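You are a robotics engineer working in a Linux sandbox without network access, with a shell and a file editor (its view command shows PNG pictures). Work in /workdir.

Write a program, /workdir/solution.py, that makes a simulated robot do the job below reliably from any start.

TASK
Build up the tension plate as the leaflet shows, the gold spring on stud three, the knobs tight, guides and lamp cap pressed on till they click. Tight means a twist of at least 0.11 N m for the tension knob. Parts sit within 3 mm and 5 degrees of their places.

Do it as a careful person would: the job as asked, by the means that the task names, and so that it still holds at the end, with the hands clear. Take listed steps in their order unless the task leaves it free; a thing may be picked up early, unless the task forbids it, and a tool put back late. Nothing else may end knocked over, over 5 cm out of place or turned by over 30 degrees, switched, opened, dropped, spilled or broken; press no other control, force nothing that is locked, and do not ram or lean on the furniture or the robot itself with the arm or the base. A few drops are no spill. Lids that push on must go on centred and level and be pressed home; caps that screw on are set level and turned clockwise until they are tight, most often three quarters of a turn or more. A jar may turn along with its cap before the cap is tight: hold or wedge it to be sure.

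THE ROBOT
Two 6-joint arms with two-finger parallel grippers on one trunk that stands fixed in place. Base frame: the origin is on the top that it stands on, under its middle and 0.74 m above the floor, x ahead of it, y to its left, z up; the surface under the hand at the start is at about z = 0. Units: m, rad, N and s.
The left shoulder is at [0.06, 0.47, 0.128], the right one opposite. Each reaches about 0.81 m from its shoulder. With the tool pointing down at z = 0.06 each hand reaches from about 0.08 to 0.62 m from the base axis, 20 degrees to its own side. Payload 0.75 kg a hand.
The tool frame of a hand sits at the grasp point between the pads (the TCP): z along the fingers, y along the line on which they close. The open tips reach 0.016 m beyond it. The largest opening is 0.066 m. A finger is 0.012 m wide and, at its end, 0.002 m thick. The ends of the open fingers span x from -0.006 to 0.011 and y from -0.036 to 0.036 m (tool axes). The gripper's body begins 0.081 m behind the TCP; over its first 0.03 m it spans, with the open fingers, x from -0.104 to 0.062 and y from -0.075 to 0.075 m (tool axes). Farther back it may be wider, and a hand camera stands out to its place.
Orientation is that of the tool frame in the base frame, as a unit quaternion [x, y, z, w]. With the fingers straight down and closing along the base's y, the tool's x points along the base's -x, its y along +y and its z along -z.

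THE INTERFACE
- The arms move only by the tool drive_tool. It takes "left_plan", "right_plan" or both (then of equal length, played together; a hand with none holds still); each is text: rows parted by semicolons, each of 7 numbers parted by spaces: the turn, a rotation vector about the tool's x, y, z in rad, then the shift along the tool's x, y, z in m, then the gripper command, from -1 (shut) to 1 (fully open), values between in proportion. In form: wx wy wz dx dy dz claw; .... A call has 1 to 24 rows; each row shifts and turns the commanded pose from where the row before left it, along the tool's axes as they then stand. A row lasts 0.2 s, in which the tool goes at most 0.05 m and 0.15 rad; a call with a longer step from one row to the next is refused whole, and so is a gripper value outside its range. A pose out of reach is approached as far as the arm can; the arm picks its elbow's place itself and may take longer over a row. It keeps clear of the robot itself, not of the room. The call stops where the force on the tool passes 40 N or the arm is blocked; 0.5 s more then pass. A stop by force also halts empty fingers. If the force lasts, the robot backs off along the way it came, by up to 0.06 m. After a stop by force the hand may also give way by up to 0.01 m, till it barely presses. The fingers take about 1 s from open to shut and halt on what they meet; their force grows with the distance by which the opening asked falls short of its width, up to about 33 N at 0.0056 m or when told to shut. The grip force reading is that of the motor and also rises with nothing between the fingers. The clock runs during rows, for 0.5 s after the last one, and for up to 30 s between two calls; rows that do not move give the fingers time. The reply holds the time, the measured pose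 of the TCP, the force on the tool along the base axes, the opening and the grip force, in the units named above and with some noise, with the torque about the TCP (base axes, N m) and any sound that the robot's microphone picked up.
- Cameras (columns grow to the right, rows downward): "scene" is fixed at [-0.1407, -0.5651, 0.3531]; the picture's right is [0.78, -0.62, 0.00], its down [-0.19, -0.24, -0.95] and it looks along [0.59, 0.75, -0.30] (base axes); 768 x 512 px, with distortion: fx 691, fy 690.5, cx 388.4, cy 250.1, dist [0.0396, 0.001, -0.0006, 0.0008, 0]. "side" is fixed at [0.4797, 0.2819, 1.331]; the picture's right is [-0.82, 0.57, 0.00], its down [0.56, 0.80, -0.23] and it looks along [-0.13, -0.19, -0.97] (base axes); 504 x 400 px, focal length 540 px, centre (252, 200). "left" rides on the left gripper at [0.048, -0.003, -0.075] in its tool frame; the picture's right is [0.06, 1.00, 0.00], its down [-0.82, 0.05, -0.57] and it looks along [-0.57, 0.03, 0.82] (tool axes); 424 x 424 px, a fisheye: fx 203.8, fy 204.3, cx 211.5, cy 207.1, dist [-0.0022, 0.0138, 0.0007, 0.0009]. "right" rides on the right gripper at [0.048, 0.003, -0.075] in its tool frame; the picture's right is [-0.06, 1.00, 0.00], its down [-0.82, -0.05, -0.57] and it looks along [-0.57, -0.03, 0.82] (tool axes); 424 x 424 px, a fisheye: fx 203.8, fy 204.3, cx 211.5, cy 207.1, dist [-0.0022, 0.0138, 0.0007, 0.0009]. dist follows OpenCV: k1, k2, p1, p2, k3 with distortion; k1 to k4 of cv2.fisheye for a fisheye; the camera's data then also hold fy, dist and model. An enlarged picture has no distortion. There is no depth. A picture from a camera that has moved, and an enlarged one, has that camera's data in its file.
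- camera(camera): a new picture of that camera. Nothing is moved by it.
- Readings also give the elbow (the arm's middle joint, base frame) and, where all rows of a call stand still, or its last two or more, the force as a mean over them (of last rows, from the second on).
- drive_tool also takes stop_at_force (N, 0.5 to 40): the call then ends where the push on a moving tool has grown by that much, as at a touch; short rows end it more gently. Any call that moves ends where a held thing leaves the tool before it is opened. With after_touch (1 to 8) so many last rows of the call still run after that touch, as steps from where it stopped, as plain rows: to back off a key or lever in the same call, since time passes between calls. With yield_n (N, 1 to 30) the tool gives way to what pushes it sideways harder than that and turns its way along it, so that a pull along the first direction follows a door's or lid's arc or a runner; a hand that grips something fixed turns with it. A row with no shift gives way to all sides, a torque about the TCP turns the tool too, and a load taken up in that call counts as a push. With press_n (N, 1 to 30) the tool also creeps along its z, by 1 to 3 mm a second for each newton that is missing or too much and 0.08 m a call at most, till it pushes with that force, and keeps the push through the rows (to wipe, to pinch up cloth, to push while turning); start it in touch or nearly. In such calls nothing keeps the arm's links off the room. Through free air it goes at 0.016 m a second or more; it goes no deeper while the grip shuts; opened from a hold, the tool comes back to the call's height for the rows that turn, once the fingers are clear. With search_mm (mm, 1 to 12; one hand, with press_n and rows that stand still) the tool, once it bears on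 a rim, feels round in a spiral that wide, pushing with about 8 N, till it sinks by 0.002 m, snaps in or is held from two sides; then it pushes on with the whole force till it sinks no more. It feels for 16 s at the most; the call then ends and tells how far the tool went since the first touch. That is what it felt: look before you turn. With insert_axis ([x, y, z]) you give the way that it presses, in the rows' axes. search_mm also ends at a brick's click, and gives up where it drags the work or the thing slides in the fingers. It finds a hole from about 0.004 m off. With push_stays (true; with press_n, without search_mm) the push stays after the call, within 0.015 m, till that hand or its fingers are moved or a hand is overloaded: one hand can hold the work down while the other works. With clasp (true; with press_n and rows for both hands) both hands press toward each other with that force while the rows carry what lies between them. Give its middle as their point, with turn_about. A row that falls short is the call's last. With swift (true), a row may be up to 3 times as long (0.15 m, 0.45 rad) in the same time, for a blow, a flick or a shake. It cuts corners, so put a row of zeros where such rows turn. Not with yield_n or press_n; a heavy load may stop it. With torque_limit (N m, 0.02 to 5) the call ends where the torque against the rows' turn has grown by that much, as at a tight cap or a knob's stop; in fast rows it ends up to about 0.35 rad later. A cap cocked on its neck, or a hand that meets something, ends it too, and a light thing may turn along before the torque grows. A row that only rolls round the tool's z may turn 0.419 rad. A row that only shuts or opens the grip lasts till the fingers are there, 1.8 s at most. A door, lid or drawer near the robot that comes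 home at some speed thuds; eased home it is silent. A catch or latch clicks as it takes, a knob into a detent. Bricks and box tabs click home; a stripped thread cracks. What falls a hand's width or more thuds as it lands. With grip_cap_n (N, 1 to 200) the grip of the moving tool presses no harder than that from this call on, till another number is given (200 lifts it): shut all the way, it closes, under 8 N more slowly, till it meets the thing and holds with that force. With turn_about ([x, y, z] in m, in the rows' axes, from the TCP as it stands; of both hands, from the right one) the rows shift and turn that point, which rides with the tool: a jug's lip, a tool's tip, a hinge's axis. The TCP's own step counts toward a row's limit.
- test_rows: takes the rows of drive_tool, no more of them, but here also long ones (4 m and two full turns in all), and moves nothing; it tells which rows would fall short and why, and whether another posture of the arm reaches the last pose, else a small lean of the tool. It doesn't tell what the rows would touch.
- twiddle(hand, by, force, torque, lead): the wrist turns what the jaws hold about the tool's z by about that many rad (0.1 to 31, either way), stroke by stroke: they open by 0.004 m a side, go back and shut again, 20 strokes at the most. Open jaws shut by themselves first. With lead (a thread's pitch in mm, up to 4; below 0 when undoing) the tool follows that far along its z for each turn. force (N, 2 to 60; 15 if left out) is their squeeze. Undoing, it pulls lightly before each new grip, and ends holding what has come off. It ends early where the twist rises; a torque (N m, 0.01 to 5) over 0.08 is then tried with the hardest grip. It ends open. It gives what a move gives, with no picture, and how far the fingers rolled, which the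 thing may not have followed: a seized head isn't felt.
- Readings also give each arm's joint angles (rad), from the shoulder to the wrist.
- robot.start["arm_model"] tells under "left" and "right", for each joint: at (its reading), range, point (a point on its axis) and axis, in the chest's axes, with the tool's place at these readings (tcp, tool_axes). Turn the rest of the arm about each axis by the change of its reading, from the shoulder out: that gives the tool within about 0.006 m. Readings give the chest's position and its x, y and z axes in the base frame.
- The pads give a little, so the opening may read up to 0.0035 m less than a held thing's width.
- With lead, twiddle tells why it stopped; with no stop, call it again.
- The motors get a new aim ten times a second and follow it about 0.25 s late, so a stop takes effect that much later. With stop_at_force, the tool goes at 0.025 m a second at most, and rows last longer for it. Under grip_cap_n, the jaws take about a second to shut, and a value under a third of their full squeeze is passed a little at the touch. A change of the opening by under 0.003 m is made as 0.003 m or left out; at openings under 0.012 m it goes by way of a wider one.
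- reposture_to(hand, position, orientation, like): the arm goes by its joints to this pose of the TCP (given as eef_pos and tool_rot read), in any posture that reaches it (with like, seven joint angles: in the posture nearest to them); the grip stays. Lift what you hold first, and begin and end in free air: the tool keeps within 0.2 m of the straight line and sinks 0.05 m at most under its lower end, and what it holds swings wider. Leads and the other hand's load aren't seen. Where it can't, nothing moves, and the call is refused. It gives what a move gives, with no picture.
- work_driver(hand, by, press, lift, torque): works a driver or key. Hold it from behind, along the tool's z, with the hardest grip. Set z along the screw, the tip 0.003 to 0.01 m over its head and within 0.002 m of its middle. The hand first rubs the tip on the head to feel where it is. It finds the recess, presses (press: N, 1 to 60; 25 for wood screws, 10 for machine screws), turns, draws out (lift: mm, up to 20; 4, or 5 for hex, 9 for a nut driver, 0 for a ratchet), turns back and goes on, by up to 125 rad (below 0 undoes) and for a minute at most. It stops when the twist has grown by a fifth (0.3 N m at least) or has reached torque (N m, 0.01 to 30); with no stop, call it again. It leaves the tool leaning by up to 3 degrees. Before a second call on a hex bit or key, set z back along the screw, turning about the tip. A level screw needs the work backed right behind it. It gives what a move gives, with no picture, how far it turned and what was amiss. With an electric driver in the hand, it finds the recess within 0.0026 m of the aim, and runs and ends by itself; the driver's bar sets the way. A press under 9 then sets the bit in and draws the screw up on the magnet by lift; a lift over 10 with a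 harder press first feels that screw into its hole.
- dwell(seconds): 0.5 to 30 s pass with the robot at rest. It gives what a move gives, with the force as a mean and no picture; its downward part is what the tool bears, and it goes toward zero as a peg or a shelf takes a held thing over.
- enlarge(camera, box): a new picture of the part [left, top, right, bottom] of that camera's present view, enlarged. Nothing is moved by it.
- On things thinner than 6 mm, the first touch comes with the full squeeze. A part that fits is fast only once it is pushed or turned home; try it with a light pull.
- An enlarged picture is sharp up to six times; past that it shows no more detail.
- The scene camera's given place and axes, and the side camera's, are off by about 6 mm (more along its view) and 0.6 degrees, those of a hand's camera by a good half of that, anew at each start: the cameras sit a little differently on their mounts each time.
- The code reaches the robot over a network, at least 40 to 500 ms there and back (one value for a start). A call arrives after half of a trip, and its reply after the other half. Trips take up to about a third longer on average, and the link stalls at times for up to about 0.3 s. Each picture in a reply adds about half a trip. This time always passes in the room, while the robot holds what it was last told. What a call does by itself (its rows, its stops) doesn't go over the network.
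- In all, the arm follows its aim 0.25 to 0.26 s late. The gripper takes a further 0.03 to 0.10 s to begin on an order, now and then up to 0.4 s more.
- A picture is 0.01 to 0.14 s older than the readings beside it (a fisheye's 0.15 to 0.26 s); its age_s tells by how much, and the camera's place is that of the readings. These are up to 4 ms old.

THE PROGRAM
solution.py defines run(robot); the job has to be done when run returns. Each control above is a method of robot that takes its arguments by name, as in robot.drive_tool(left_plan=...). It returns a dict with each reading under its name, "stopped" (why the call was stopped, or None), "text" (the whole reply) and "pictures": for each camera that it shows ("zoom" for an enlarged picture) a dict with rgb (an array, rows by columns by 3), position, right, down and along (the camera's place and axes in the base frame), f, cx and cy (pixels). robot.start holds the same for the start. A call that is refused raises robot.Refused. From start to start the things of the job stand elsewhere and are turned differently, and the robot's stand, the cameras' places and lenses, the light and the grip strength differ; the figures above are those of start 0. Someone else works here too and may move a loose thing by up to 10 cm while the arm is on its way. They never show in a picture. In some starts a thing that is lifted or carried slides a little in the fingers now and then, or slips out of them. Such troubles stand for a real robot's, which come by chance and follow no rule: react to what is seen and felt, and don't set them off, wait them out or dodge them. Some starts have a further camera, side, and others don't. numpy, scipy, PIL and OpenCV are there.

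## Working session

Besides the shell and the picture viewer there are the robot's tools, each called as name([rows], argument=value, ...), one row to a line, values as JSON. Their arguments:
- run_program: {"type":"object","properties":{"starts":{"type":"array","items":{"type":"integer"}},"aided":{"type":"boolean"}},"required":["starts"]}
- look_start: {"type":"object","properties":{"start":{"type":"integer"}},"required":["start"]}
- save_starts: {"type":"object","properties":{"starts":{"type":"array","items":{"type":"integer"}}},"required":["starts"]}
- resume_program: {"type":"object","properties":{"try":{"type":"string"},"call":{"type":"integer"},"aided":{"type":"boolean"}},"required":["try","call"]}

Start 0 reads:
t: 0.0
left_eef_pos: [0.3371, 0.103, 0.223]
left_tool_rot: [0.003, 1.0, 0.009, -0.007]
left_ft_force: [0.4, 1.1, 0.1]
left_moment: [0.0, 0.02, -0.01]
left_opening: 0.0661
left_grasp_force: 0.1
left_joint angles: [0.923, 0.38, 0.0, 1.061, 0.002, 1.721, 0.918]
left_elbow: [0.1609, 0.3371, 0.3839]
right_eef_pos: [0.3114, -0.168, 0.2762]
right_tool_rot: [-0.003, 1.0, -0.008, -0.006]
right_ft_force: [0.2, -0.3, 0.2]
right_moment: [-0.01, 0.0, 0.01]
right_opening: 0.0661
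right_grasp_force: 0.0
right_joint angles: [0.876, 0.147, 0.0, 1.223, 0.0, 1.792, 0.869]
right_elbow: [0.1259, -0.3911, 0.416]
chest position: [0.0002, 0.0001, 0.1281]
chest axes: [[1.0, 0.0, 0.0], [0.0, 1.0, 0.0], [0.0, 0.0, 1.0]]
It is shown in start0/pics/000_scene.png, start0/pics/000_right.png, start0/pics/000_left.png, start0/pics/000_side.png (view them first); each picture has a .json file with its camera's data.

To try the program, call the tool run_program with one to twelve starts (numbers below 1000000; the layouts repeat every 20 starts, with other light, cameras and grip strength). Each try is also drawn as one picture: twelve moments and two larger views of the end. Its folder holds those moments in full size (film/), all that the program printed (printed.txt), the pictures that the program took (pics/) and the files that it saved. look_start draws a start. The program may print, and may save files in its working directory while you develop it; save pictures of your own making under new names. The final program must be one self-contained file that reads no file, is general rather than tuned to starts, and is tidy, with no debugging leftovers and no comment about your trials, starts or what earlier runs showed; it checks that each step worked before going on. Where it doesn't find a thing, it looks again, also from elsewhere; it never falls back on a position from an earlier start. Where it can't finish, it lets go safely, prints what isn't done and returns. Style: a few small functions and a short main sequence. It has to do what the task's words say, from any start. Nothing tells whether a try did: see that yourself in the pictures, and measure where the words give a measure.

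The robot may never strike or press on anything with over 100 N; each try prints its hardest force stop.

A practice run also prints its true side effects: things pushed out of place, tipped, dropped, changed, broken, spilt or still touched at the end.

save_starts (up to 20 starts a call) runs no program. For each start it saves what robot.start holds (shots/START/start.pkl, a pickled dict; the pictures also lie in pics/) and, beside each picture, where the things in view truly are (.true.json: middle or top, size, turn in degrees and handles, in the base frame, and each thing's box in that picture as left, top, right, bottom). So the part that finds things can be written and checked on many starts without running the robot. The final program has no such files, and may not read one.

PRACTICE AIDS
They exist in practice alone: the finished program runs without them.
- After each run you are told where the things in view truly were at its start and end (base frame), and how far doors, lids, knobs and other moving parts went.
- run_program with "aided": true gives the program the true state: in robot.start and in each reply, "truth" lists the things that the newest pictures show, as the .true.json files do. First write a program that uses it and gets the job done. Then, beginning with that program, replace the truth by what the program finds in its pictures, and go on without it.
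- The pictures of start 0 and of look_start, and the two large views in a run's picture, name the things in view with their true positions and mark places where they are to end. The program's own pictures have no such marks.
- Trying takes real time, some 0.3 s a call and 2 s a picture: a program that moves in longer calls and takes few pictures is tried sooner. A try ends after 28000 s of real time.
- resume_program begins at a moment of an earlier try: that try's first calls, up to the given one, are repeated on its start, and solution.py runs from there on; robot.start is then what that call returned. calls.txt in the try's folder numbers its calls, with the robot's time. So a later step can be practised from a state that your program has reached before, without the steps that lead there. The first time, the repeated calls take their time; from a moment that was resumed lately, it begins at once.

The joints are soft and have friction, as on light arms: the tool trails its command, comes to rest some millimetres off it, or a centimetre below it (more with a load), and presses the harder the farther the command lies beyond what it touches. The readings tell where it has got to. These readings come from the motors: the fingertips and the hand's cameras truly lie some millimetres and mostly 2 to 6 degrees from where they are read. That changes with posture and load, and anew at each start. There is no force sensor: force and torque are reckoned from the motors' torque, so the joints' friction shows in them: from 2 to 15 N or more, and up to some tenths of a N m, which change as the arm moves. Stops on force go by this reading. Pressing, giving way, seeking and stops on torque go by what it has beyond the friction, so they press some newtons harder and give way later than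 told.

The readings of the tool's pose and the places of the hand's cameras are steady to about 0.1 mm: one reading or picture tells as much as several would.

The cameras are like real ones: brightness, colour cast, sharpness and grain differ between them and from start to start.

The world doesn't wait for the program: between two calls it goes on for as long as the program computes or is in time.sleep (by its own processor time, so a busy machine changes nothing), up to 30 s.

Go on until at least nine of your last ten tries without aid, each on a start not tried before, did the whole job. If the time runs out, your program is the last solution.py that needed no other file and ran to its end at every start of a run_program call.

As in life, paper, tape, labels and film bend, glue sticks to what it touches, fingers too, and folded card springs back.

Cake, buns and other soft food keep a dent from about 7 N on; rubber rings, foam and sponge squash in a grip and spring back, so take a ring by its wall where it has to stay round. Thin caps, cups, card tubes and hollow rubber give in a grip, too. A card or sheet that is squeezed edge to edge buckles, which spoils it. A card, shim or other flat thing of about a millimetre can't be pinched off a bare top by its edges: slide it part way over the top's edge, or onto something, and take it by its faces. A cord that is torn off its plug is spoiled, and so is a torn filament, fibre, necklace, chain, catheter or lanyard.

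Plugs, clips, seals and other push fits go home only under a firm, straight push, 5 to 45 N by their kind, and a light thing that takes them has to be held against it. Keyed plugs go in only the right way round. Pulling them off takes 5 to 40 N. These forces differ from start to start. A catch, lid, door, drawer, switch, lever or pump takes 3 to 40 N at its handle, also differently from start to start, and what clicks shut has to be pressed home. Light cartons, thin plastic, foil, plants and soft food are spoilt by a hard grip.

```bash
cd /workdir; ls -laR . | head -50; cat start0/pics/*.json
```

```text
.:
total 16
drwxr-xr-x  4 agent agent 4096 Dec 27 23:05 .
drwxr-xr-x 22 root  root  4096 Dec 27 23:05 ..
drwxr-xr-x  2 agent agent 4096 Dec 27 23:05 pics
drwxr-xr-x  3 agent agent 4096 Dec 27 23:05 start0

./pics:
total 8
drwxr-xr-x 2 agent agent 4096 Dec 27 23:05 .
drwxr-xr-x 4 agent agent 4096 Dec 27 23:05 ..

./start0:
total 12
drwxr-xr-x 3 agent agent 4096 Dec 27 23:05 .
drwxr-xr-x 4 agent agent 4096 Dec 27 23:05 ..
drwxr-xr-x 2 agent agent 4096 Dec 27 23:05 pics

./start0/pics:
total 1392
drwxr-xr-x 2 agent agent   4096 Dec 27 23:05 .
drwxr-xr-x 3 agent agent   4096 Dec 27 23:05 ..
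-rw-r--r-- 1 agent agent    273 Jan  1  1970 000_left.json
-rw-r--r-- 1 agent agent 297577 Jan  1  1970 000_left.png
-rw-r--r-- 1 agent agent    275 Jan  1  1970 000_right.json
-rw-r--r-- 1 agent agent 287548 Jan  1  1970 000_right.png
-rw-r--r-- 1 agent agent    276 Jan  1  1970 000_scene.json
-rw-r--r-- 1 agent agent 497836 Jan  1  1970 000_scene.png
-rw-r--r-- 1 agent agent    195 Jan  1  1970 000_side.json
-rw-r--r-- 1 agent agent 307269 Jan  1  1970 000_side.png
{"position": [0.2905, 0.0991, 0.298], "right": [-0.0553, 0.9983, 0.0169], "down": [0.8249, 0.0361, 0.5641], "along": [0.5625, 0.0451, -0.8255], "f": 203.8, "cx": 211.5, "cy": 207.1, "fy": 204.3, "dist": [-0.0022, 0.0138, 0.0007, 0.0009], "model": "fisheye", "age_s": 0.222}{"position": [0.2641, -0.1646, 0.352], "right": [0.052, 0.9985, -0.0174], "down": [0.8246, -0.0331, 0.5649], "along": [0.5634, -0.0437, -0.8251], "f": 203.8, "cx": 211.5, "cy": 207.1, "fy": 204.3, "dist": [-0.0022, 0.0138, 0.0007, 0.0009], "model": "fisheye", "age_s": 0.174}{"position": [-0.1407, -0.5651, 0.3531], "right": [0.7845, -0.6201, 0.0], "down": [-0.1878, -0.2377, -0.953], "along": [0.5909, 0.7477, -0.3029], "f": 691.0, "cx": 388.4, "cy": 250.1, "fy": 690.5, "dist": [0.0396, 0.001, -0.0006, 0.0008, 0], "model": "radial", "age_s": 0.048}{"position": [0.4797, 0.2819, 1.331], "right": [-0.8199, 0.5725, 0.0], "down": [0.5569, 0.7976, -0.2318], "along": [-0.1327, -0.19, -0.9728], "f": 539.6, "cx": 252.0, "cy": 200.0, "age_s": 0.019}
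```

View /workdir/start0/pics/000_scene.png

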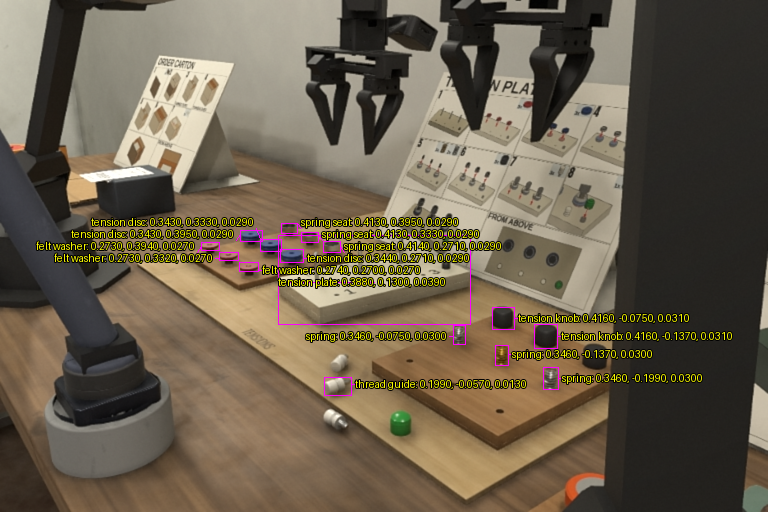

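View /workdir/start0/pics/000_right.png

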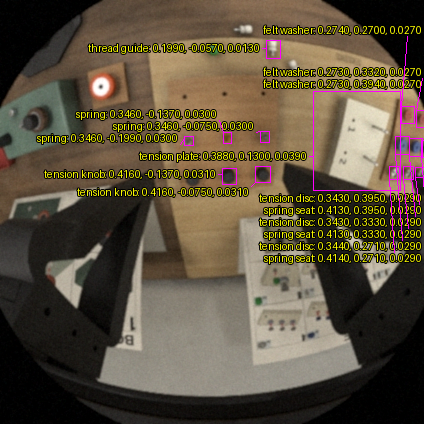

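View /workdir/start0/pics/000_left.png

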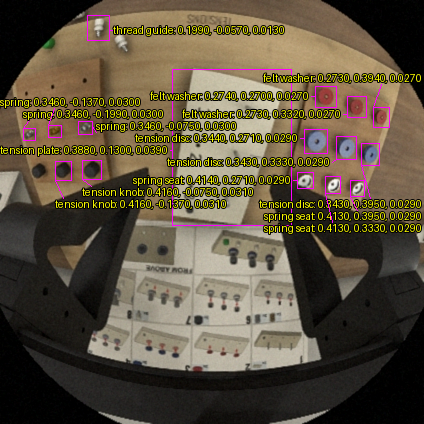

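View /workdir/start0/pics/000_side.png

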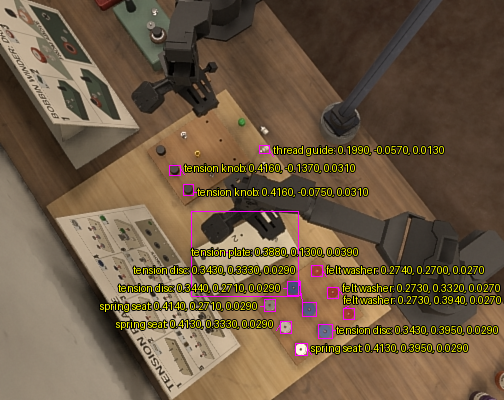

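save_starts(starts=[0,1,2,3,4,5,6,7,8,9,10,11,12,13,14,15,16,17,18,19])

```text
shots/0: start.pkl, pics/000_scene.true.json, pics/000_right.true.json, pics/000_left.true.json, pics/000_side.true.json
shots/1: start.pkl, pics/000_scene.true.json, pics/000_right.true.json, pics/000_left.true.json, pics/000_side.true.json
shots/2: start.pkl, pics/000_scene.true.json, pics/000_right.true.json, pics/000_left.true.json, pics/000_side.true.json
shots/3: start.pkl, pics/000_scene.true.json, pics/000_right.true.json, pics/000_left.true.json, pics/000_side.true.json
shots/4: start.pkl, pics/000_scene.true.json, pics/000_right.true.json, pics/000_left.true.json, pics/000_side.true.json
shots/5: start.pkl, pics/000_scene.true.json, pics/000_right.true.json, pics/000_left.true.json, pics/000_side.true.json
shots/6: start.pkl, pics/000_scene.true.json, pics/000_right.true.json, pics/000_left.true.json, pics/000_side.true.json
shots/7: start.pkl, pics/000_scene.true.json, pics/000_right.true.json, pics/000_left.true.json, pics/000_side.true.json
shots/8: start.pkl, pics/000_scene.true.json, pics/000_right.true.json, pics/000_left.true.json, pics/000_side.true.json
shots/9: start.pkl, pics/000_scene.true.json, pics/000_right.true.json, pics/000_left.true.json, pics/000_side.true.json
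shots/10: start.pkl, pics/000_scene.true.json, pics/000_right.true.json, pics/000_left.true.json, pics/000_side.true.json
shots/11: start.pkl, pics/000_scene.true.json, pics/000_right.true.json, pics/000_left.true.json, pics/000_side.true.json
shots/12: start.pkl, pics/000_scene.true.json, pics/000_right.true.json, pics/000_left.true.json, pics/000_side.true.json
shots/13: start.pkl, pics/000_scene.true.json, pics/000_right.true.json, pics/000_left.true.json, pics/000_side.true.json
shots/14: start.pkl, pics/000_scene.true.json, pics/000_right.true.json, pics/000_left.true.json, pics/000_side.true.json
shots/15: start.pkl, pics/000_scene.true.json, pics/000_right.true.json, pics/000_left.true.json, pics/000_side.true.json
shots/16: start.pkl, pics/000_scene.true.json, pics/000_right.true.json, pics/000_left.true.json, pics/000_side.true.json
shots/17: start.pkl, pics/000_scene.true.json, pics/000_right.true.json, pics/000_left.true.json, pics/000_side.true.json
shots/18: start.pkl, pics/000_scene.true.json, pics/000_right.true.json, pics/000_left.true.json, pics/000_side.true.json
shots/19: start.pkl, pics/000_scene.true.json, pics/000_right.true.json, pics/000_left.true.json, pics/000_side.true.json
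```

```bash
cd /workdir; ls -R shots | head -40; nproc; free -g; python3 -c "import cv2, scipy, numpy; print(cv2.__version__, scipy.__version__, numpy.__version__)"; python3 --version; pip list 2>/dev/null
```

```text
shots:
0
1
10
11
12
13
14
15
16
17
18
19
2
3
4
5
6
7
8
9

shots/0:
pics
start.pkl

shots/0/pics:
000_left.json
000_left.png
000_left.true.json
000_right.json
000_right.png
000_right.true.json
000_scene.json
000_scene.png
000_scene.true.json
000_side.json
000_side.png
000_side.true.json

2
               total        used        free      shared  buff/cache   available
Mem:               3           0           3           0           0           3
Swap:              0           0           0
4.12.0 1.16.1 2.3.5
Python 3.13.15
```

```bash
cd /workdir; for f in shots/0/pics/*.true.json; do echo $f; cat $f; echo; done; python3 -c "
import pickle
d=pickle.load(open('shots/0/start.pkl','rb'))
for k,v in d.items():
    if k!='pictures': print(k, ':', v)
for k,v in d['pictures'].items():
    print(k,{a:(b if a!='rgb' else b.shape) for a,b in v.items()})
"
```

```text
shots/0/pics/000_left.true.json
{"time_s": 0.0, "things": [{"name": "tension plate", "centre": [0.388, 0.13, 0.039], "size": [0.23, 0.12, 0.066], "yaw": -6.0, "tilt": 0, "foot_top_z": [0.006, 0.072], "box": [172, 69, 291, 225]}, {"name": "felt washer", "centre": [0.273, 0.394, 0.027], "size": [0.026, 0.026, 0.004], "yaw": 0.0, "tilt": 0, "foot_top_z": [0.025, 0.029], "box": [373, 107, 389, 127]}, {"name": "tension disc", "centre": [0.343, 0.395, 0.029], "size": [0.032, 0.03, 0.008], "yaw": 0.0, "tilt": 0, "foot_top_z": [0.025, 0.033], "box": [361, 143, 379, 165]}, {"name": "spring seat", "centre": [0.413, 0.395, 0.029], "size": [0.026, 0.025, 0.008], "yaw": 0.0, "tilt": 0, "foot_top_z": [0.025, 0.033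], "box": [350, 180, 364, 196]}, {"name": "spring", "centre": [0.346, -0.199, 0.03], "size": [0.013, 0.013, 0.018], "yaw": 0.0, "tilt": 0, "foot_top_z": [0.021, 0.039], "box": [23, 128, 35, 140]}, {"name": "felt washer", "centre": [0.273, 0.332, 0.027], "size": [0.026, 0.026, 0.004], "yaw": 0.0, "tilt": 0, "foot_top_z": [0.025, 0.029], "box": [347, 96, 366, 117]}, {"name": "tension disc", "centre": [0.343, 0.333, 0.029], "size": [0.032, 0.03, 0.008], "yaw": 0.0, "tilt": 0, "foot_top_z": [0.025, 0.033], "box": [336, 136, 356, 159]}, {"name": "spring seat", "centre": [0.413, 0.333, 0.029], "size": [0.026, 0.025, 0.008], "yaw": 0.0, "tilt": 0, "foot_top_z": [0.025, 0.033], "box": [325, 176, 340, 193]}, {"name": "spring", "centre": [0.346, -0.075, 0.03], "size": [0.013, 0.013, 0.018], "yaw": 0.0, "tilt": 0, "foot_top_z": [0.021, 0.039], "box": [78, 121, 92, 134]}, {"name": "felt washer", "centre": [0.274, 0.27, 0.027], "size": [0.026, 0.026, 0.004], "yaw": 0.0, "tilt": 0, "foot_top_z": [0.025, 0.029], "box": [315, 86, 336, 107]}, {"name": "tension disc", "centre": [0.344, 0.271, 0.029], "size": [0.032, 0.03, 0.008], "yaw": 0.0, "tilt": 0, "foot_top_z": [0.025, 0.033], "box": [304, 129, 327, 153]}, {"name": "spring seat", "centre": [0.414, 0.271, 0.029], "size": [0.026, 0.025, 0.008], "yaw": 0.0, "tilt": 0, "foot_top_z": [0.025, 0.033], "box": [297, 172, 313, 188]}, {"name": "spring", "centre": [0.346, -0.137, 0.03], "size": [0.013, 0.013, 0.018], "yaw": 0.0, "tilt": 0, "foot_top_z": [0.021, 0.039], "box": [48, 125, 61, 137]}, {"name": "tension knob", "centre": [0.416, -0.075, 0.031], "size": [0.024, 0.023, 0.019], "yaw": 0.0, "tilt": 0, "foot_top_z": [0.021, 0.04], "box": [82, 160, 101, 179]}, {"name": "thread guide", "centre": [0.199, -0.057, 0.013], "size": [0.013, 0.013,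 0.027], "yaw": -2.0, "tilt": 90, "foot_top_z": [0.006, 0.019], "box": [87, 15, 109, 40]}, {"name": "tension knob", "centre": [0.416, -0.137, 0.031], "size": [0.024, 0.023, 0.019], "yaw": 0.0, "tilt": 0, "foot_top_z": [0.021, 0.04], "box": [55, 161, 71, 180]}]}
shots/0/pics/000_right.true.json
{"time_s": 0.0, "things": [{"name": "tension plate", "centre": [0.388, 0.13, 0.039], "size": [0.23, 0.12, 0.066], "yaw": -6.0, "tilt": 0, "foot_top_z": [0.006, 0.072], "box": [313, 91, 400, 190]}, {"name": "felt washer", "centre": [0.273, 0.394, 0.027], "size": [0.026, 0.026, 0.004], "yaw": 0.0, "tilt": 0, "foot_top_z": [0.025, 0.029], "box": [428, 114, 439, 131]}, {"name": "tension disc", "centre": [0.343, 0.395, 0.029], "size": [0.032, 0.03, 0.008], "yaw": 0.0, "tilt": 0, "foot_top_z": [0.025, 0.033], "box": [421, 140, 434, 157]}, {"name": "spring seat", "centre": [0.413, 0.395, 0.029], "size": [0.026, 0.025, 0.008], "yaw": 0.0, "tilt": 0, "foot_top_z": [0.025, 0.033], "box": [415, 167, 424, 177]}, {"name": "spring", "centre": [0.346, -0.199, 0.03], "size": [0.013, 0.013, 0.018], "yaw": 0.0, "tilt": 0, "foot_top_z": [0.021, 0.039], "box": [184, 136, 193, 145]}, {"name": "felt washer", "centre": [0.273, 0.332, 0.027], "size": [0.026, 0.026, 0.004], "yaw": 0.0, "tilt": 0, "foot_top_z": [0.025, 0.029], "box": [416, 110, 428, 127]}, {"name": "tension disc", "centre": [0.343, 0.333, 0.029], "size": [0.032, 0.03, 0.008], "yaw": 0.0, "tilt": 0, "foot_top_z": [0.025, 0.033], "box": [409, 138, 422, 156]}, {"name": "spring seat", "centre": [0.413, 0.333, 0.029], "size": [0.026, 0.025, 0.008], "yaw": 0.0, "tilt": 0, "foot_top_z": [0.025, 0.033], "box": [403, 166, 413, 179]}, {"name": "spring", "centre": [0.346, -0.075, 0.03], "size": [0.013, 0.013, 0.018], "yaw": 0.0, "tilt": 0, "foot_top_z":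 [0.021, 0.039], "box": [260, 131, 269, 142]}, {"name": "felt washer", "centre": [0.274, 0.27, 0.027], "size": [0.026, 0.026, 0.004], "yaw": 0.0, "tilt": 0, "foot_top_z": [0.025, 0.029], "box": [401, 106, 414, 123]}, {"name": "tension disc", "centre": [0.344, 0.271, 0.029], "size": [0.032, 0.03, 0.008], "yaw": 0.0, "tilt": 0, "foot_top_z": [0.025, 0.033], "box": [395, 136, 409, 154]}, {"name": "spring seat", "centre": [0.414, 0.271, 0.029], "size": [0.026, 0.025, 0.008], "yaw": 0.0, "tilt": 0, "foot_top_z": [0.025, 0.033], "box": [389, 166, 399, 179]}, {"name": "spring", "centre": [0.346, -0.137, 0.03], "size": [0.013, 0.013, 0.018], "yaw": 0.0, "tilt": 0, "foot_top_z": [0.021, 0.039], "box": [223, 132, 231, 143]}, {"name": "tension knob", "centre": [0.416, -0.075, 0.031], "size": [0.024, 0.023, 0.019], "yaw": 0.0, "tilt": 0, "foot_top_z": [0.021, 0.04], "box": [255, 166, 270, 182]}, {"name": "thread guide", "centre": [0.199, -0.057, 0.013], "size": [0.013, 0.013, 0.027], "yaw": -2.0, "tilt": 90, "foot_top_z": [0.006, 0.019], "box": [266, 40, 280, 58]}, {"name": "tension knob", "centre": [0.416, -0.137, 0.031], "size": [0.024, 0.023, 0.019], "yaw": 0.0, "tilt": 0, "foot_top_z": [0.021, 0.04], "box": [222, 168, 236, 184]}]}
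shots/0/pics/000_scene.true.json
{"time_s": 0.0, "things": [{"name": "tension plate", "centre": [0.388, 0.13, 0.039], "size": [0.23, 0.12, 0.066], "yaw": -6.0, "tilt": 0, "foot_top_z": [0.006, 0.072], "box": [278, 235, 470, 324]}, {"name": "felt washer", "centre": [0.273, 0.394, 0.027], "size": [0.026, 0.026, 0.004], "yaw": 0.0, "tilt": 0, "foot_top_z": [0.025, 0.029], "box": [201, 242, 219, 250]}, {"name": "tension disc", "centre": [0.343, 0.395, 0.029], "size": [0.032, 0.03, 0.008], "yaw": 0.0, "tilt": 0, "foot_top_z": [0.025, 0.033], "box": [240, 230, 262, 241]}, {"name": "spring seat", "centre": [0.413, 0.395, 0.029], "size": [0.026, 0.025, 0.008], "yaw": 0.0, "tilt": 0, "foot_top_z": [0.025, 0.033], "box": [281, 223, 297, 233]}, {"name": "spring", "centre": [0.346, -0.199, 0.03], "size": [0.013, 0.013, 0.018], "yaw": 0.0, "tilt": 0, "foot_top_z": [0.021, 0.039], "box": [543, 367, 558, 389]}, {"name": "felt washer", "centre": [0.273, 0.332, 0.027], "size": [0.026, 0.026, 0.004], "yaw": 0.0, "tilt": 0, "foot_top_z": [0.025, 0.029], "box": [219, 252, 238, 260]}, {"name": "tension disc", "centre": [0.343, 0.333, 0.029], "size": [0.032, 0.03, 0.008], "yaw": 0.0, "tilt": 0, "foot_top_z": [0.025, 0.033], "box": [260, 239, 281, 251]}, {"name": "spring seat", "centre": [0.413, 0.333, 0.029], "size": [0.026, 0.025, 0.008], "yaw": 0.0, "tilt": 0, "foot_top_z": [0.025, 0.033], "box": [301, 232, 318, 242]}, {"name": "spring", "centre": [0.346, -0.075, 0.03], "size": [0.013, 0.013, 0.018], "yaw": 0.0, "tilt": 0, "foot_top_z": [0.021, 0.039], "box": [453, 325, 465, 344]}, {"name": "felt washer", "centre": [0.274, 0.27, 0.027], "size": [0.026, 0.026, 0.004], "yaw": 0.0, "tilt": 0, "foot_top_z": [0.025, 0.029], "box": [239, 262, 258, 271]}, {"name": "tension disc", "centre": [0.344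, 0.271, 0.029], "size": [0.032, 0.03, 0.008], "yaw": 0.0, "tilt": 0, "foot_top_z": [0.025, 0.033], "box": [280, 249, 303, 262]}, {"name": "spring seat", "centre": [0.414, 0.271, 0.029], "size": [0.026, 0.025, 0.008], "yaw": 0.0, "tilt": 0, "foot_top_z": [0.025, 0.033], "box": [323, 241, 340, 252]}, {"name": "spring", "centre": [0.346, -0.137, 0.03], "size": [0.013, 0.013, 0.018], "yaw": 0.0, "tilt": 0, "foot_top_z": [0.021, 0.039], "box": [495, 345, 508, 365]}, {"name": "tension knob", "centre": [0.416, -0.075, 0.031], "size": [0.024, 0.023, 0.019], "yaw": 0.0, "tilt": 0, "foot_top_z": [0.021, 0.04], "box": [492, 307, 514, 329]}, {"name": "thread guide", "centre": [0.199, -0.057, 0.013], "size": [0.013, 0.013, 0.027], "yaw": -2.0, "tilt": 90, "foot_top_z": [0.006, 0.019], "box": [324, 377, 351, 395]}, {"name": "tension knob", "centre": [0.416, -0.137, 0.031], "size": [0.024, 0.023, 0.019], "yaw": 0.0, "tilt": 0, "foot_top_z": [0.021, 0.04], "box": [534, 324, 557, 348]}]}
shots/0/pics/000_side.true.json
{"time_s": 0.0, "things": [{"name": "tension plate", "centre": [0.388, 0.13, 0.039], "size": [0.23, 0.12, 0.066], "yaw": -6.0, "tilt": 0, "foot_top_z": [0.006, 0.072], "box": [191, 211, 298, 296]}, {"name": "felt washer", "centre": [0.273, 0.394, 0.027], "size": [0.026, 0.026, 0.004], "yaw": 0.0, "tilt": 0, "foot_top_z": [0.025, 0.029], "box": [343, 308, 354, 319]}, {"name": "tension disc", "centre": [0.343, 0.395, 0.029], "size": [0.032, 0.03, 0.008], "yaw": 0.0, "tilt": 0, "foot_top_z": [0.025, 0.033], "box": [318, 324, 332, 338]}, {"name": "spring seat", "centre": [0.413, 0.395, 0.029], "size": [0.026, 0.025, 0.008], "yaw": 0.0, "tilt": 0, "foot_top_z": [0.025, 0.033], "box": [295, 343, 307, 355]}, {"name": "spring", "centre": [0.346, -0.199, 0.03], "size": [0.013, 0.013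, 0.018], "yaw": 0.0, "tilt": 0, "foot_top_z": [0.021, 0.039]}, {"name": "felt washer", "centre": [0.273, 0.332, 0.027], "size": [0.026, 0.026, 0.004], "yaw": 0.0, "tilt": 0, "foot_top_z": [0.025, 0.029], "box": [327, 287, 338, 298]}, {"name": "tension disc", "centre": [0.343, 0.333, 0.029], "size": [0.032, 0.03, 0.008], "yaw": 0.0, "tilt": 0, "foot_top_z": [0.025, 0.033], "box": [302, 302, 316, 316]}, {"name": "spring seat", "centre": [0.413, 0.333, 0.029], "size": [0.026, 0.025, 0.008], "yaw": 0.0, "tilt": 0, "foot_top_z": [0.025, 0.033], "box": [280, 321, 291, 333]}, {"name": "spring", "centre": [0.346, -0.075, 0.03], "size": [0.013, 0.013, 0.018], "yaw": 0.0, "tilt": 0, "foot_top_z": [0.021, 0.039]}, {"name": "felt washer", "centre": [0.274, 0.27, 0.027], "size": [0.026, 0.026, 0.004], "yaw": 0.0, "tilt": 0, "foot_top_z": [0.025, 0.029], "box": [311, 265, 322, 276]}, {"name": "tension disc", "centre": [0.344, 0.271, 0.029], "size": [0.032, 0.03, 0.008], "yaw": 0.0, "tilt": 0, "foot_top_z": [0.025, 0.033], "box": [287, 281, 300, 295]}, {"name": "spring seat", "centre": [0.414, 0.271, 0.029], "size": [0.026, 0.025, 0.008], "yaw": 0.0, "tilt": 0, "foot_top_z": [0.025, 0.033], "box": [264, 299, 275, 311]}, {"name": "spring", "centre": [0.346, -0.137, 0.03], "size": [0.013, 0.013, 0.018], "yaw": 0.0, "tilt": 0, "foot_top_z": [0.021, 0.039]}, {"name": "tension knob", "centre": [0.416, -0.075, 0.031], "size": [0.024, 0.023, 0.019], "yaw": 0.0, "tilt": 0, "foot_top_z": [0.021, 0.04], "box": [183, 184, 193, 195]}, {"name": "thread guide", "centre": [0.199, -0.057, 0.013], "size": [0.013, 0.013, 0.027], "yaw": -2.0, "tilt": 90, "foot_top_z": [0.006, 0.019], "box": [259, 145, 269, 153]}, {"name": "tension knob", "centre": [0.416, -0.137, 0.031], "size": [0.024, 0.023, 0.019], "yaw":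 0.0, "tilt": 0, "foot_top_z": [0.021, 0.04], "box": [169, 165, 180, 175]}]}
stopped : None
text : t: 0.0
left_eef_pos: [0.3371, 0.103, 0.223]
left_tool_rot: [0.003, 1.0, 0.009, -0.007]
left_ft_force: [0.4, 1.1, 0.1]
left_moment: [0.0, 0.02, -0.01]
left_opening: 0.0661
left_grasp_force: 0.1
left_joint angles: [0.923, 0.38, 0.0, 1.061, 0.002, 1.721, 0.918]
left_elbow: [0.1609, 0.3371, 0.3839]
right_eef_pos: [0.3114, -0.168, 0.2762]
right_tool_rot: [-0.003, 1.0, -0.008, -0.006]
right_ft_force: [0.2, -0.3, 0.2]
right_moment: [-0.01, 0.0, 0.01]
right_opening: 0.0661
right_grasp_force: 0.0
right_joint angles: [0.876, 0.147, 0.0, 1.223, 0.0, 1.792, 0.869]
right_elbow: [0.1259, -0.3911, 0.416]
chest position: [0.0002, 0.0001, 0.1281]
chest axes: [[1.0, 0.0, 0.0], [0.0, 1.0, 0.0], [0.0, 0.0, 1.0]]
t : 0.0
left_eef_pos : [0.3371, 0.103, 0.223]
left_tool_rot : [0.003, 1.0, 0.009, -0.007]
left_ft_force : [0.4, 1.1, 0.1]
left_moment : [0.0, 0.02, -0.01]
left_opening : 0.0661
left_grasp_force : 0.1
left_joint angles : [0.923, 0.38, 0.0, 1.061, 0.002, 1.721, 0.918]
left_elbow : [0.1609, 0.3371, 0.3839]
right_eef_pos : [0.3114, -0.168, 0.2762]
right_tool_rot : [-0.003, 1.0, -0.008, -0.006]
right_ft_force : [0.2, -0.3, 0.2]
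right_moment : [-0.01, 0.0, 0.01]
right_opening : 0.0661
right_grasp_force : 0.0
right_joint angles : [0.876, 0.147, 0.0, 1.223, 0.0, 1.792, 0.869]
right_elbow : [0.1259, -0.3911, 0.416]
chest position : [0.0002, 0.0001, 0.1281]
chest axes : [[1.0, 0.0, 0.0], [0.0, 1.0, 0.0], [0.0, 0.0, 1.0]]
arm_model : {'left': {'at': [0.92363, 0.38083, 0.00017, 1.06168, 0.00122, 1.72159, 0.91717], 'range': [[-3.05433, 3.05433], [-1.81514, 1.22173], [0.0, 0.0], [0.03491, 3.10669], [-3.05433, 3.05433], [-1.8326, 2.19911], [-3.05433, 3.05433]], 'point': [[0.06, 0.47, -0.048], [0.06, 0.47, 0.0], [0.06, 0.47, 0.0], [0.1606, 0.3369, 0.2564], [0.2802, 0.1787, 0.282], [0.34, 0.0996, 0.2948], [0.3385, 0.1014, 0.19]], 'axis': [[0.0, 0.0, -1.0], [0.7977, 0.603, 0.0], [0.0, 0.0, 0.0], [0.7977, 0.603, 0.0], [-0.598, 0.7912, -0.1279], [0.7978, 0.6029, -0.0012], [0.0146, -0.0172, 0.9997]], 'slides': [False, False, False, False, False, False, False], 'tcp': [0.3372, 0.103, 0.0951], 'tool_axes': [[-0.9999, 0.0056, 0.0139], [0.0059, 0.9998, 0.0172], [-0.0138, 0.0172, -0.9998]]}, 'right': {'at': [0.87668, 0.14731, 0.0, 1.22313, 0.00035, 1.79176, 0.86952], 'range': [[-3.05433, 3.05433], [-1.81514, 1.22173], [0.0, 0.0], [0.03491, 3.10669], [-3.05433, 3.05433], [-1.8326, 2.19911], [-3.05433, 3.05433]], 'point': [[0.06, -0.47, -0.048], [0.06, -0.47, 0.0], [0.06, -0.47, 0.0], [0.1258, -0.3909, 0.288], [0.2512, -0.2402, 0.3279], [0.3139, -0.1649, 0.3478], [0.3125, -0.1665, 0.243]], 'axis': [[0.0, 0.0, 1.0], [-0.7687, 0.6397, 0.0], [0.0, 0.0, 0.0], [-0.7687, 0.6397, 0.0], [0.6269, 0.7533, 0.199], [-0.7687, 0.6396, 0.0004], [-0.0134, -0.0155, -0.9998]], 'slides': [False, False, False, False, False, False, False], 'tcp': [0.3113, -0.168, 0.1481], 'tool_axes': [[-0.9999, -0.0064, 0.0127], [-0.0065, 0.9999, -0.0155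], [-0.0126, -0.0155, -0.9998]]}}
scene {'position': array([-0.1407, -0.5651,  0.3531]), 'right': array([ 0.7845, -0.6201,  0.    ]), 'down': array([-0.1878, -0.2377, -0.953 ]), 'along': array([ 0.5909,  0.7477, -0.3029]), 'f': 691.0, 'cx': 388.4, 'cy': 250.1, 'fy': 690.5, 'dist': array([ 0.0396,  0.001 , -0.0006,  0.0008,  0.    ]), 'model': 'radial', 'age_s': 0.048, 'rgb': (512, 768, 3)}
right {'position': array([ 0.2641, -0.1646,  0.352 ]), 'right': array([ 0.052 ,  0.9985, -0.0174]), 'down': array([ 0.8246, -0.0331,  0.5649]), 'along': array([ 0.5634, -0.0437, -0.8251]), 'f': 203.8, 'cx': 211.5, 'cy': 207.1, 'fy': 204.3, 'dist': array([-0.0022,  0.0138,  0.0007,  0.0009]), 'model': 'fisheye', 'age_s': 0.174, 'rgb': (424, 424, 3)}
left {'position': array([0.2905, 0.0991, 0.298 ]), 'right': array([-0.0553,  0.9983,  0.0169]), 'down': array([0.8249, 0.0361, 0.5641]), 'along': array([ 0.5625,  0.0451, -0.8255]), 'f': 203.8, 'cx': 211.5, 'cy': 207.1, 'fy': 204.3, 'dist': array([-0.0022,  0.0138,  0.0007,  0.0009]), 'model': 'fisheye', 'age_s': 0.222, 'rgb': (424, 424, 3)}
side {'position': array([0.4797, 0.2819, 1.331 ]), 'right': array([-0.8199,  0.5725,  0.    ]), 'down': array([ 0.5569,  0.7976, -0.2318]), 'along': array([-0.1327, -0.19  , -0.9728]), 'f': 539.6, 'cx': 252.0, 'cy': 200.0, 'age_s': 0.019, 'rgb': (400, 504, 3)}
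```

View /workdir/shots/0/pics/000_scene.png

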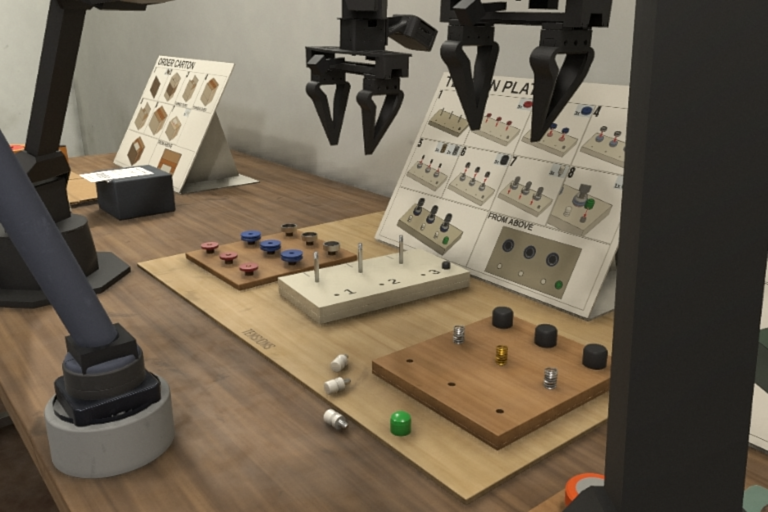

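```bash
cd /workdir; mkdir -p tmp; cat > tmp/mont.py <<'E'
import sys, cv2, numpy as np
def mont(files, out, cols=2, scale=1.0, labels=None):
    ims=[]
    for i,f in enumerate(files):
        im=cv2.imread(f) if isinstance(f,str) else f
        if im is None: continue
        if scale!=1: im=cv2.resize(im,None,fx=scale,fy=scale,interpolation=cv2.INTER_AREA if scale<1 else cv2.INTER_CUBIC)
        im=im.copy()
        lab = labels[i] if labels else (f[-28:] if isinstance(f,str) else str(i))
        cv2.putText(im,str(lab),(4,14),cv2.FONT_HERSHEY_SIMPLEX,0.45,(0,255,255),1)
        ims.append(im)
    h=max(i.shape[0] for i in ims); w=max(i.shape[1] for i in ims)
    rows=(len(ims)+cols-1)//cols
    M=np.zeros((rows*h,cols*w,3),np.uint8)
    for k,im in enumerate(ims):
        M[k//cols*h:k//cols*h+im.shape[0],k%cols*w:k%cols*w+im.shape[1]]=im
    cv2.imwrite(out,M)
if __name__=='__main__':
    mont(sys.argv[4:],sys.argv[1],int(sys.argv[2]),float(sys.argv[3]))
E
python3 tmp/mont.py tmp/a.png 3 0.85 shots/{1,2,3,4,5,6,7,8,9}/pics/000_scene.png; python3 tmp/mont.py tmp/b.png 3 0.85 shots/{10,11,12,13,14,15,16,17,18,19}/pics/000_scene.png
python3 - <<'E'
import json,glob,pickle
for s in range(20):
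    T={}
    for f in glob.glob(f'shots/{s}/pics/*.true.json'):
        for t in json.load(open(f))['things']:
            T[(t['name'],tuple(t['centre']))]=t
    d=pickle.load(open(f'shots/{s}/start.pkl','rb'))
    print(s, d['left_eef_pos'], d['right_eef_pos'], list(d['pictures']), d['pictures']['scene']['position'], d['chest position'])
    by={}
    for (n,c),t in sorted(T.items()):
        by.setdefault(n,[]).append(f"({c[0]:.3f},{c[1]:.3f},{c[2]:.3f}|{t['yaw']:.0f},{t['tilt']})")
    for n in by:
        if n in('tension plate','thread guide') or 'cap' in n or n not in ('felt washer','tension disc','spring seat','spring','tension knob'): print('   ',n,*by[n])
        else: print('   ',n,len(by[n]),by[n][0])
E
```

```text
0 [0.3371, 0.103, 0.223] [0.3114, -0.168, 0.2762] ['scene', 'right', 'left', 'side'] [-0.1407 -0.5651  0.3531] [0.0002, 0.0001, 0.1281]
    felt washer 3 (0.273,0.332,0.027|0,0)
    spring 3 (0.346,-0.199,0.030|0,0)
    spring seat 3 (0.413,0.333,0.029|0,0)
    tension disc 3 (0.343,0.333,0.029|0,0)
    tension knob 2 (0.416,-0.137,0.031|0,0)
    tension plate (0.388,0.130,0.039|-6,0)
    thread guide (0.199,-0.057,0.013|-2,90)
1 [0.3419, 0.0841, 0.222] [0.2974, -0.1921, 0.2843] ['scene', 'right', 'left', 'side'] [-0.2681 -0.5006  0.4067] [0.0001, 0.0, 0.1279]
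    felt washer 3 (0.288,0.261,0.027|-1,0)
    spring 3 (0.351,-0.211,0.030|-1,0)
    spring seat 3 (0.428,0.258,0.029|-1,0)
    tension disc 3 (0.358,0.259,0.029|-1,0)
    tension knob 2 (0.422,-0.150,0.031|-1,0)
    tension plate (0.383,0.142,0.039|-176,0)
    thread guide (0.209,0.021,0.012|125,90)
2 [0.3945, 0.4715, 0.2019] [0.2683, -0.3227, 0.3463] ['scene', 'right', 'left', 'side'] [ 0.0773 -0.7459  0.3882] [-0.0001, 0.0002, 0.1281]
    felt washer 3 (0.248,0.303,0.027|3,0)
    spring 3 (0.346,-0.162,0.030|3,0)
    spring seat 3 (0.388,0.311,0.029|3,0)
    tension disc 3 (0.318,0.307,0.029|3,0)
    tension knob 2 (0.416,-0.158,0.031|3,0)
    tension plate (0.326,0.010,0.039|-87,0)
    thread guide (0.175,-0.248,0.006|177,90)
3 [0.3943, 0.4694, 0.2022] [0.2678, -0.3617, 0.3287] ['scene', 'right', 'left', 'side'] [-0.3042 -0.6004  0.4674] [-0.0001, 0.0001, 0.128]
    felt washer 3 (0.252,0.293,0.027|2,0)
    spring 3 (0.335,-0.175,0.030|2,0)
    spring seat 3 (0.392,0.297,0.029|2,0)
    tension disc 3 (0.322,0.295,0.029|2,0)
    tension knob 2 (0.405,-0.173,0.031|2,0)
    tension plate (0.202,0.036,0.037|176,1)
    thread guide (0.199,-0.160,0.013|-103,90)
4 [0.3382, 0.0988, 0.2223] [0.3462, -0.2339, 0.2242] ['scene', 'right', 'left', 'side'] [0.0336 0.8323 0.357 ] [-0.0, -0.0001, 0.1281]
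    felt washer 3 (0.277,0.263,0.027|-1,0)
    spring 3 (0.340,-0.208,0.030|-1,0)
    spring seat 3 (0.417,0.261,0.029|-1,0)
    tension disc 3 (0.347,0.262,0.029|-1,0)
    tension knob 2 (0.411,-0.147,0.031|-1,0)
    tension plate (0.355,0.126,0.039|-5,0)
    thread guide (0.499,-0.185,0.012|129,90)
5 [0.3688, 0.1964, 0.2234] [0.3424, -0.0802, 0.2221] ['scene', 'right', 'left', 'side'] [0.5161 0.9368 0.48  ] [-0.0, 0.0001, 0.1281]
    felt washer 3 (0.277,0.490,0.027|1,0)
    spring 3 (0.353,0.021,0.030|1,0)
    spring seat 3 (0.417,0.492,0.029|1,0)
    tension disc 3 (0.347,0.491,0.029|1,0)
    tension knob 2 (0.423,0.022,0.031|1,0)
    tension plate (0.390,0.201,0.039|78,0)
    thread guide (0.167,0.172,0.006|-40,90)
6 [0.3381, 0.1026, 0.2517] [0.3025, -0.1829, 0.2814] ['scene', 'right', 'left', 'side'] [0.1305 0.9102 0.3509] [0.0, 0.0, 0.128]
    felt washer 3 (0.281,0.378,0.027|0,0)
    spring 3 (0.352,-0.092,0.030|0,0)
    spring seat 3 (0.421,0.378,0.029|0,0)
    tension disc 3 (0.351,0.378,0.029|0,0)
    tension knob 2 (0.422,-0.092,0.031|0,0)
    tension plate (0.374,0.139,0.039|112,0)
    thread guide (0.190,0.189,0.013|-164,90)
7 [0.3379, 0.1026, 0.223] [0.3214, -0.1446, 0.2618] ['scene', 'right', 'left', 'side'] [-0.216  -0.4717  0.3983] [0.0001, 0.0, 0.1279]
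    felt washer 3 (0.283,0.292,0.027|-2,0)
    spring 3 (0.335,-0.180,0.030|-2,0)
    spring seat 3 (0.423,0.287,0.029|-2,0)
    tension disc 3 (0.353,0.289,0.029|-2,0)
    tension knob 2 (0.408,-0.121,0.031|-2,0)
    tension plate (0.396,0.079,0.039|179,0)
    thread guide (0.496,-0.143,0.013|131,90)
8 [0.3509, 0.0348, 0.2256] [0.3271, -0.2615, 0.2828] ['scene', 'right', 'left', 'side'] [0.045  0.7898 0.3754] [0.0001, -0.0, 0.1279]
    felt washer 3 (0.279,0.192,0.027|0,0)
    spring 3 (0.351,-0.278,0.030|0,0)
    spring seat 3 (0.419,0.193,0.029|0,0)
    tension disc 3 (0.349,0.192,0.029|0,0)
    tension knob 2 (0.421,-0.215,0.031|0,0)
    tension plate (0.378,0.013,0.039|72,0)
    thread guide (0.239,-0.342,0.006|-78,90)
9 [0.3469, 0.0616, 0.2218] [0.3057, -0.1767, 0.2763] ['scene', 'right', 'left', 'side'] [0.118  0.8464 0.5108] [0.0, -0.0002, 0.1278]
    felt washer 3 (0.270,0.414,0.027|0,0)
    spring 3 (0.344,-0.056,0.030|0,0)
    spring seat 3 (0.410,0.415,0.029|0,0)
    tension disc 3 (0.340,0.414,0.029|0,0)
    tension knob 2 (0.414,-0.055,0.031|0,0)
    tension plate (0.305,0.107,0.039|-21,0)
    thread guide (0.493,-0.191,0.012|151,90)
10 [0.394, 0.4699, 0.2022] [0.3504, -0.477, 0.3189] ['scene', 'right', 'left', 'side'] [ 0.545  -0.8287  0.5558] [-0.0001, -0.0, 0.1278]
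    felt washer 3 (0.257,0.293,0.027|1,0)
    spring 3 (0.337,-0.176,0.030|1,0)
    spring seat 3 (0.397,0.295,0.029|1,0)
    tension disc 3 (0.327,0.294,0.029|1,0)
    tension knob 2 (0.407,-0.175,0.031|1,0)
    tension plate (0.296,0.009,0.039|168,0)
    thread guide (0.354,-0.124,0.013|-17,90)
11 [0.3154, 0.1596, 0.2227] [0.3397, -0.0901, 0.2214] ['scene', 'right', 'left', 'side'] [0.1177 0.9404 0.4549] [-0.0002, 0.0002, 0.1279]
    felt washer 3 (0.285,0.373,0.027|0,0)
    spring 3 (0.355,-0.097,0.030|0,0)
    spring seat 3 (0.425,0.373,0.029|0,0)
    tension disc 3 (0.355,0.373,0.029|0,0)
    tension knob 2 (0.425,-0.035,0.031|0,0)
    tension plate (0.345,0.200,0.039|-90,0)
    thread guide (0.498,0.179,0.012|169,90)
12 [0.3279, 0.1307, 0.2228] [0.3202, -0.1475, 0.268] ['scene', 'right', 'left', 'side'] [-0.0067  0.8628  0.3131] [0.0001, -0.0001, 0.128]
    felt washer 3 (0.260,0.392,0.027|3,0)
    spring 3 (0.353,-0.074,0.030|3,0)
    spring seat 3 (0.400,0.399,0.029|3,0)
    tension disc 3 (0.330,0.396,0.029|3,0)
    tension knob 2 (0.423,-0.070,0.031|3,0)
    tension plate (0.321,0.142,0.039|9,0)
    thread guide (0.504,0.087,0.013|38,90)
13 [0.2879, 0.0006, 0.2208] [0.3298, -0.2567, 0.2597] ['scene', 'right', 'left', 'side'] [0.0278 0.804  0.3138] [0.0001, 0.0, 0.1281]
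    felt washer 3 (0.281,0.228,0.027|-1,0)
    spring 3 (0.340,-0.243,0.030|-1,0)
    spring seat 3 (0.421,0.225,0.029|-1,0)
    tension disc 3 (0.351,0.227,0.029|-1,0)
    tension knob 2 (0.412,-0.183,0.031|-1,0)
    tension plate (0.337,0.054,0.039|-91,0)
    thread guide (0.484,-0.279,0.013|98,90)
14 [0.2798, 0.0732, 0.2722] [0.2896, -0.2029, 0.2809] ['scene', 'right', 'left', 'side'] [0.1255 0.8837 0.3253] [0.0, 0.0001, 0.1281]
    felt washer 3 (0.285,0.273,0.027|0,0)
    spring 3 (0.355,-0.197,0.030|0,0)
    spring seat 3 (0.425,0.273,0.029|0,0)
    tension disc 3 (0.355,0.273,0.029|0,0)
    tension knob 2 (0.425,-0.135,0.031|0,0)
    tension plate (0.345,0.100,0.039|-90,0)
    thread guide (0.499,0.137,0.012|-129,90)
15 [0.3379, 0.1005, 0.2218] [0.3313, -0.1175, 0.2227] ['scene', 'right', 'left', 'side'] [0.0659 0.866  0.3194] [0.0001, -0.0, 0.1282]
    felt washer 3 (0.281,0.278,0.027|0,0)
    spring 3 (0.349,-0.192,0.030|0,0)
    spring seat 3 (0.421,0.277,0.029|0,0)
    tension disc 3 (0.351,0.278,0.029|0,0)
    tension knob 2 (0.419,-0.131,0.031|0,0)
    tension plate (0.341,0.105,0.039|-90,0)
    thread guide (0.287,-0.251,0.008|-10,98)
16 [0.3181, 0.1539, 0.2233] [0.3245, -0.1365, 0.2238] ['scene', 'right', 'left', 'side'] [0.1019 1.0084 0.3436] [-0.0002, 0.0002, 0.1279]
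    felt washer 3 (0.264,0.486,0.027|2,0)
    spring 3 (0.347,0.018,0.030|2,0)
    spring seat 3 (0.404,0.490,0.029|2,0)
    tension disc 3 (0.334,0.488,0.029|2,0)
    tension knob 2 (0.417,0.020,0.031|2,0)
    tension plate (0.180,0.161,0.037|4,1)
    thread guide (0.497,0.089,0.013|59,90)
17 [0.2845, 0.2117, 0.3047] [0.3426, -0.079, 0.2217] ['scene', 'right', 'left', 'side'] [-0.165  -0.4311  0.4301] [0.0001, 0.0001, 0.128]
    felt washer 3 (0.285,0.359,0.027|-1,0)
    spring 3 (0.350,-0.112,0.030|-1,0)
    spring seat 3 (0.425,0.357,0.029|-1,0)
    tension disc 3 (0.355,0.358,0.029|-1,0)
    tension knob 2 (0.421,-0.051,0.031|-1,0)
    tension plate (0.336,0.221,0.039|-18,0)
    thread guide (0.491,0.181,0.013|-166,90)
18 [0.3178, 0.1536, 0.2219] [0.3368, -0.1002, 0.2219] ['scene', 'right', 'left', 'side'] [-0.4091 -0.7484  0.4852] [-0.0002, 0.0, 0.128]
    felt washer 3 (0.269,0.389,0.027|0,0)
    spring 3 (0.339,-0.081,0.030|0,0)
    spring seat 3 (0.409,0.389,0.029|0,0)
    tension disc 3 (0.339,0.389,0.029|0,0)
    tension knob 2 (0.409,-0.019,0.031|0,0)
    tension plate (0.329,0.216,0.039|-90,0)
    thread guide (0.421,0.111,0.013|96,90)
19 [0.368, 0.1969, 0.2235] [0.3384, -0.0966, 0.2447] ['scene', 'right', 'left', 'side'] [-0.2039 -0.3863  0.4975] [-0.0, 0.0, 0.128]
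    felt washer 3 (0.289,0.385,0.027|0,0)
    spring 3 (0.358,-0.086,0.030|0,0)
    spring seat 3 (0.429,0.384,0.029|0,0)
    tension disc 3 (0.359,0.384,0.029|0,0)
    tension knob 2 (0.428,-0.024,0.031|0,0)
    tension plate (0.367,0.161,0.039|-174,0)
    thread guide (0.515,0.219,0.013|44,90)
```

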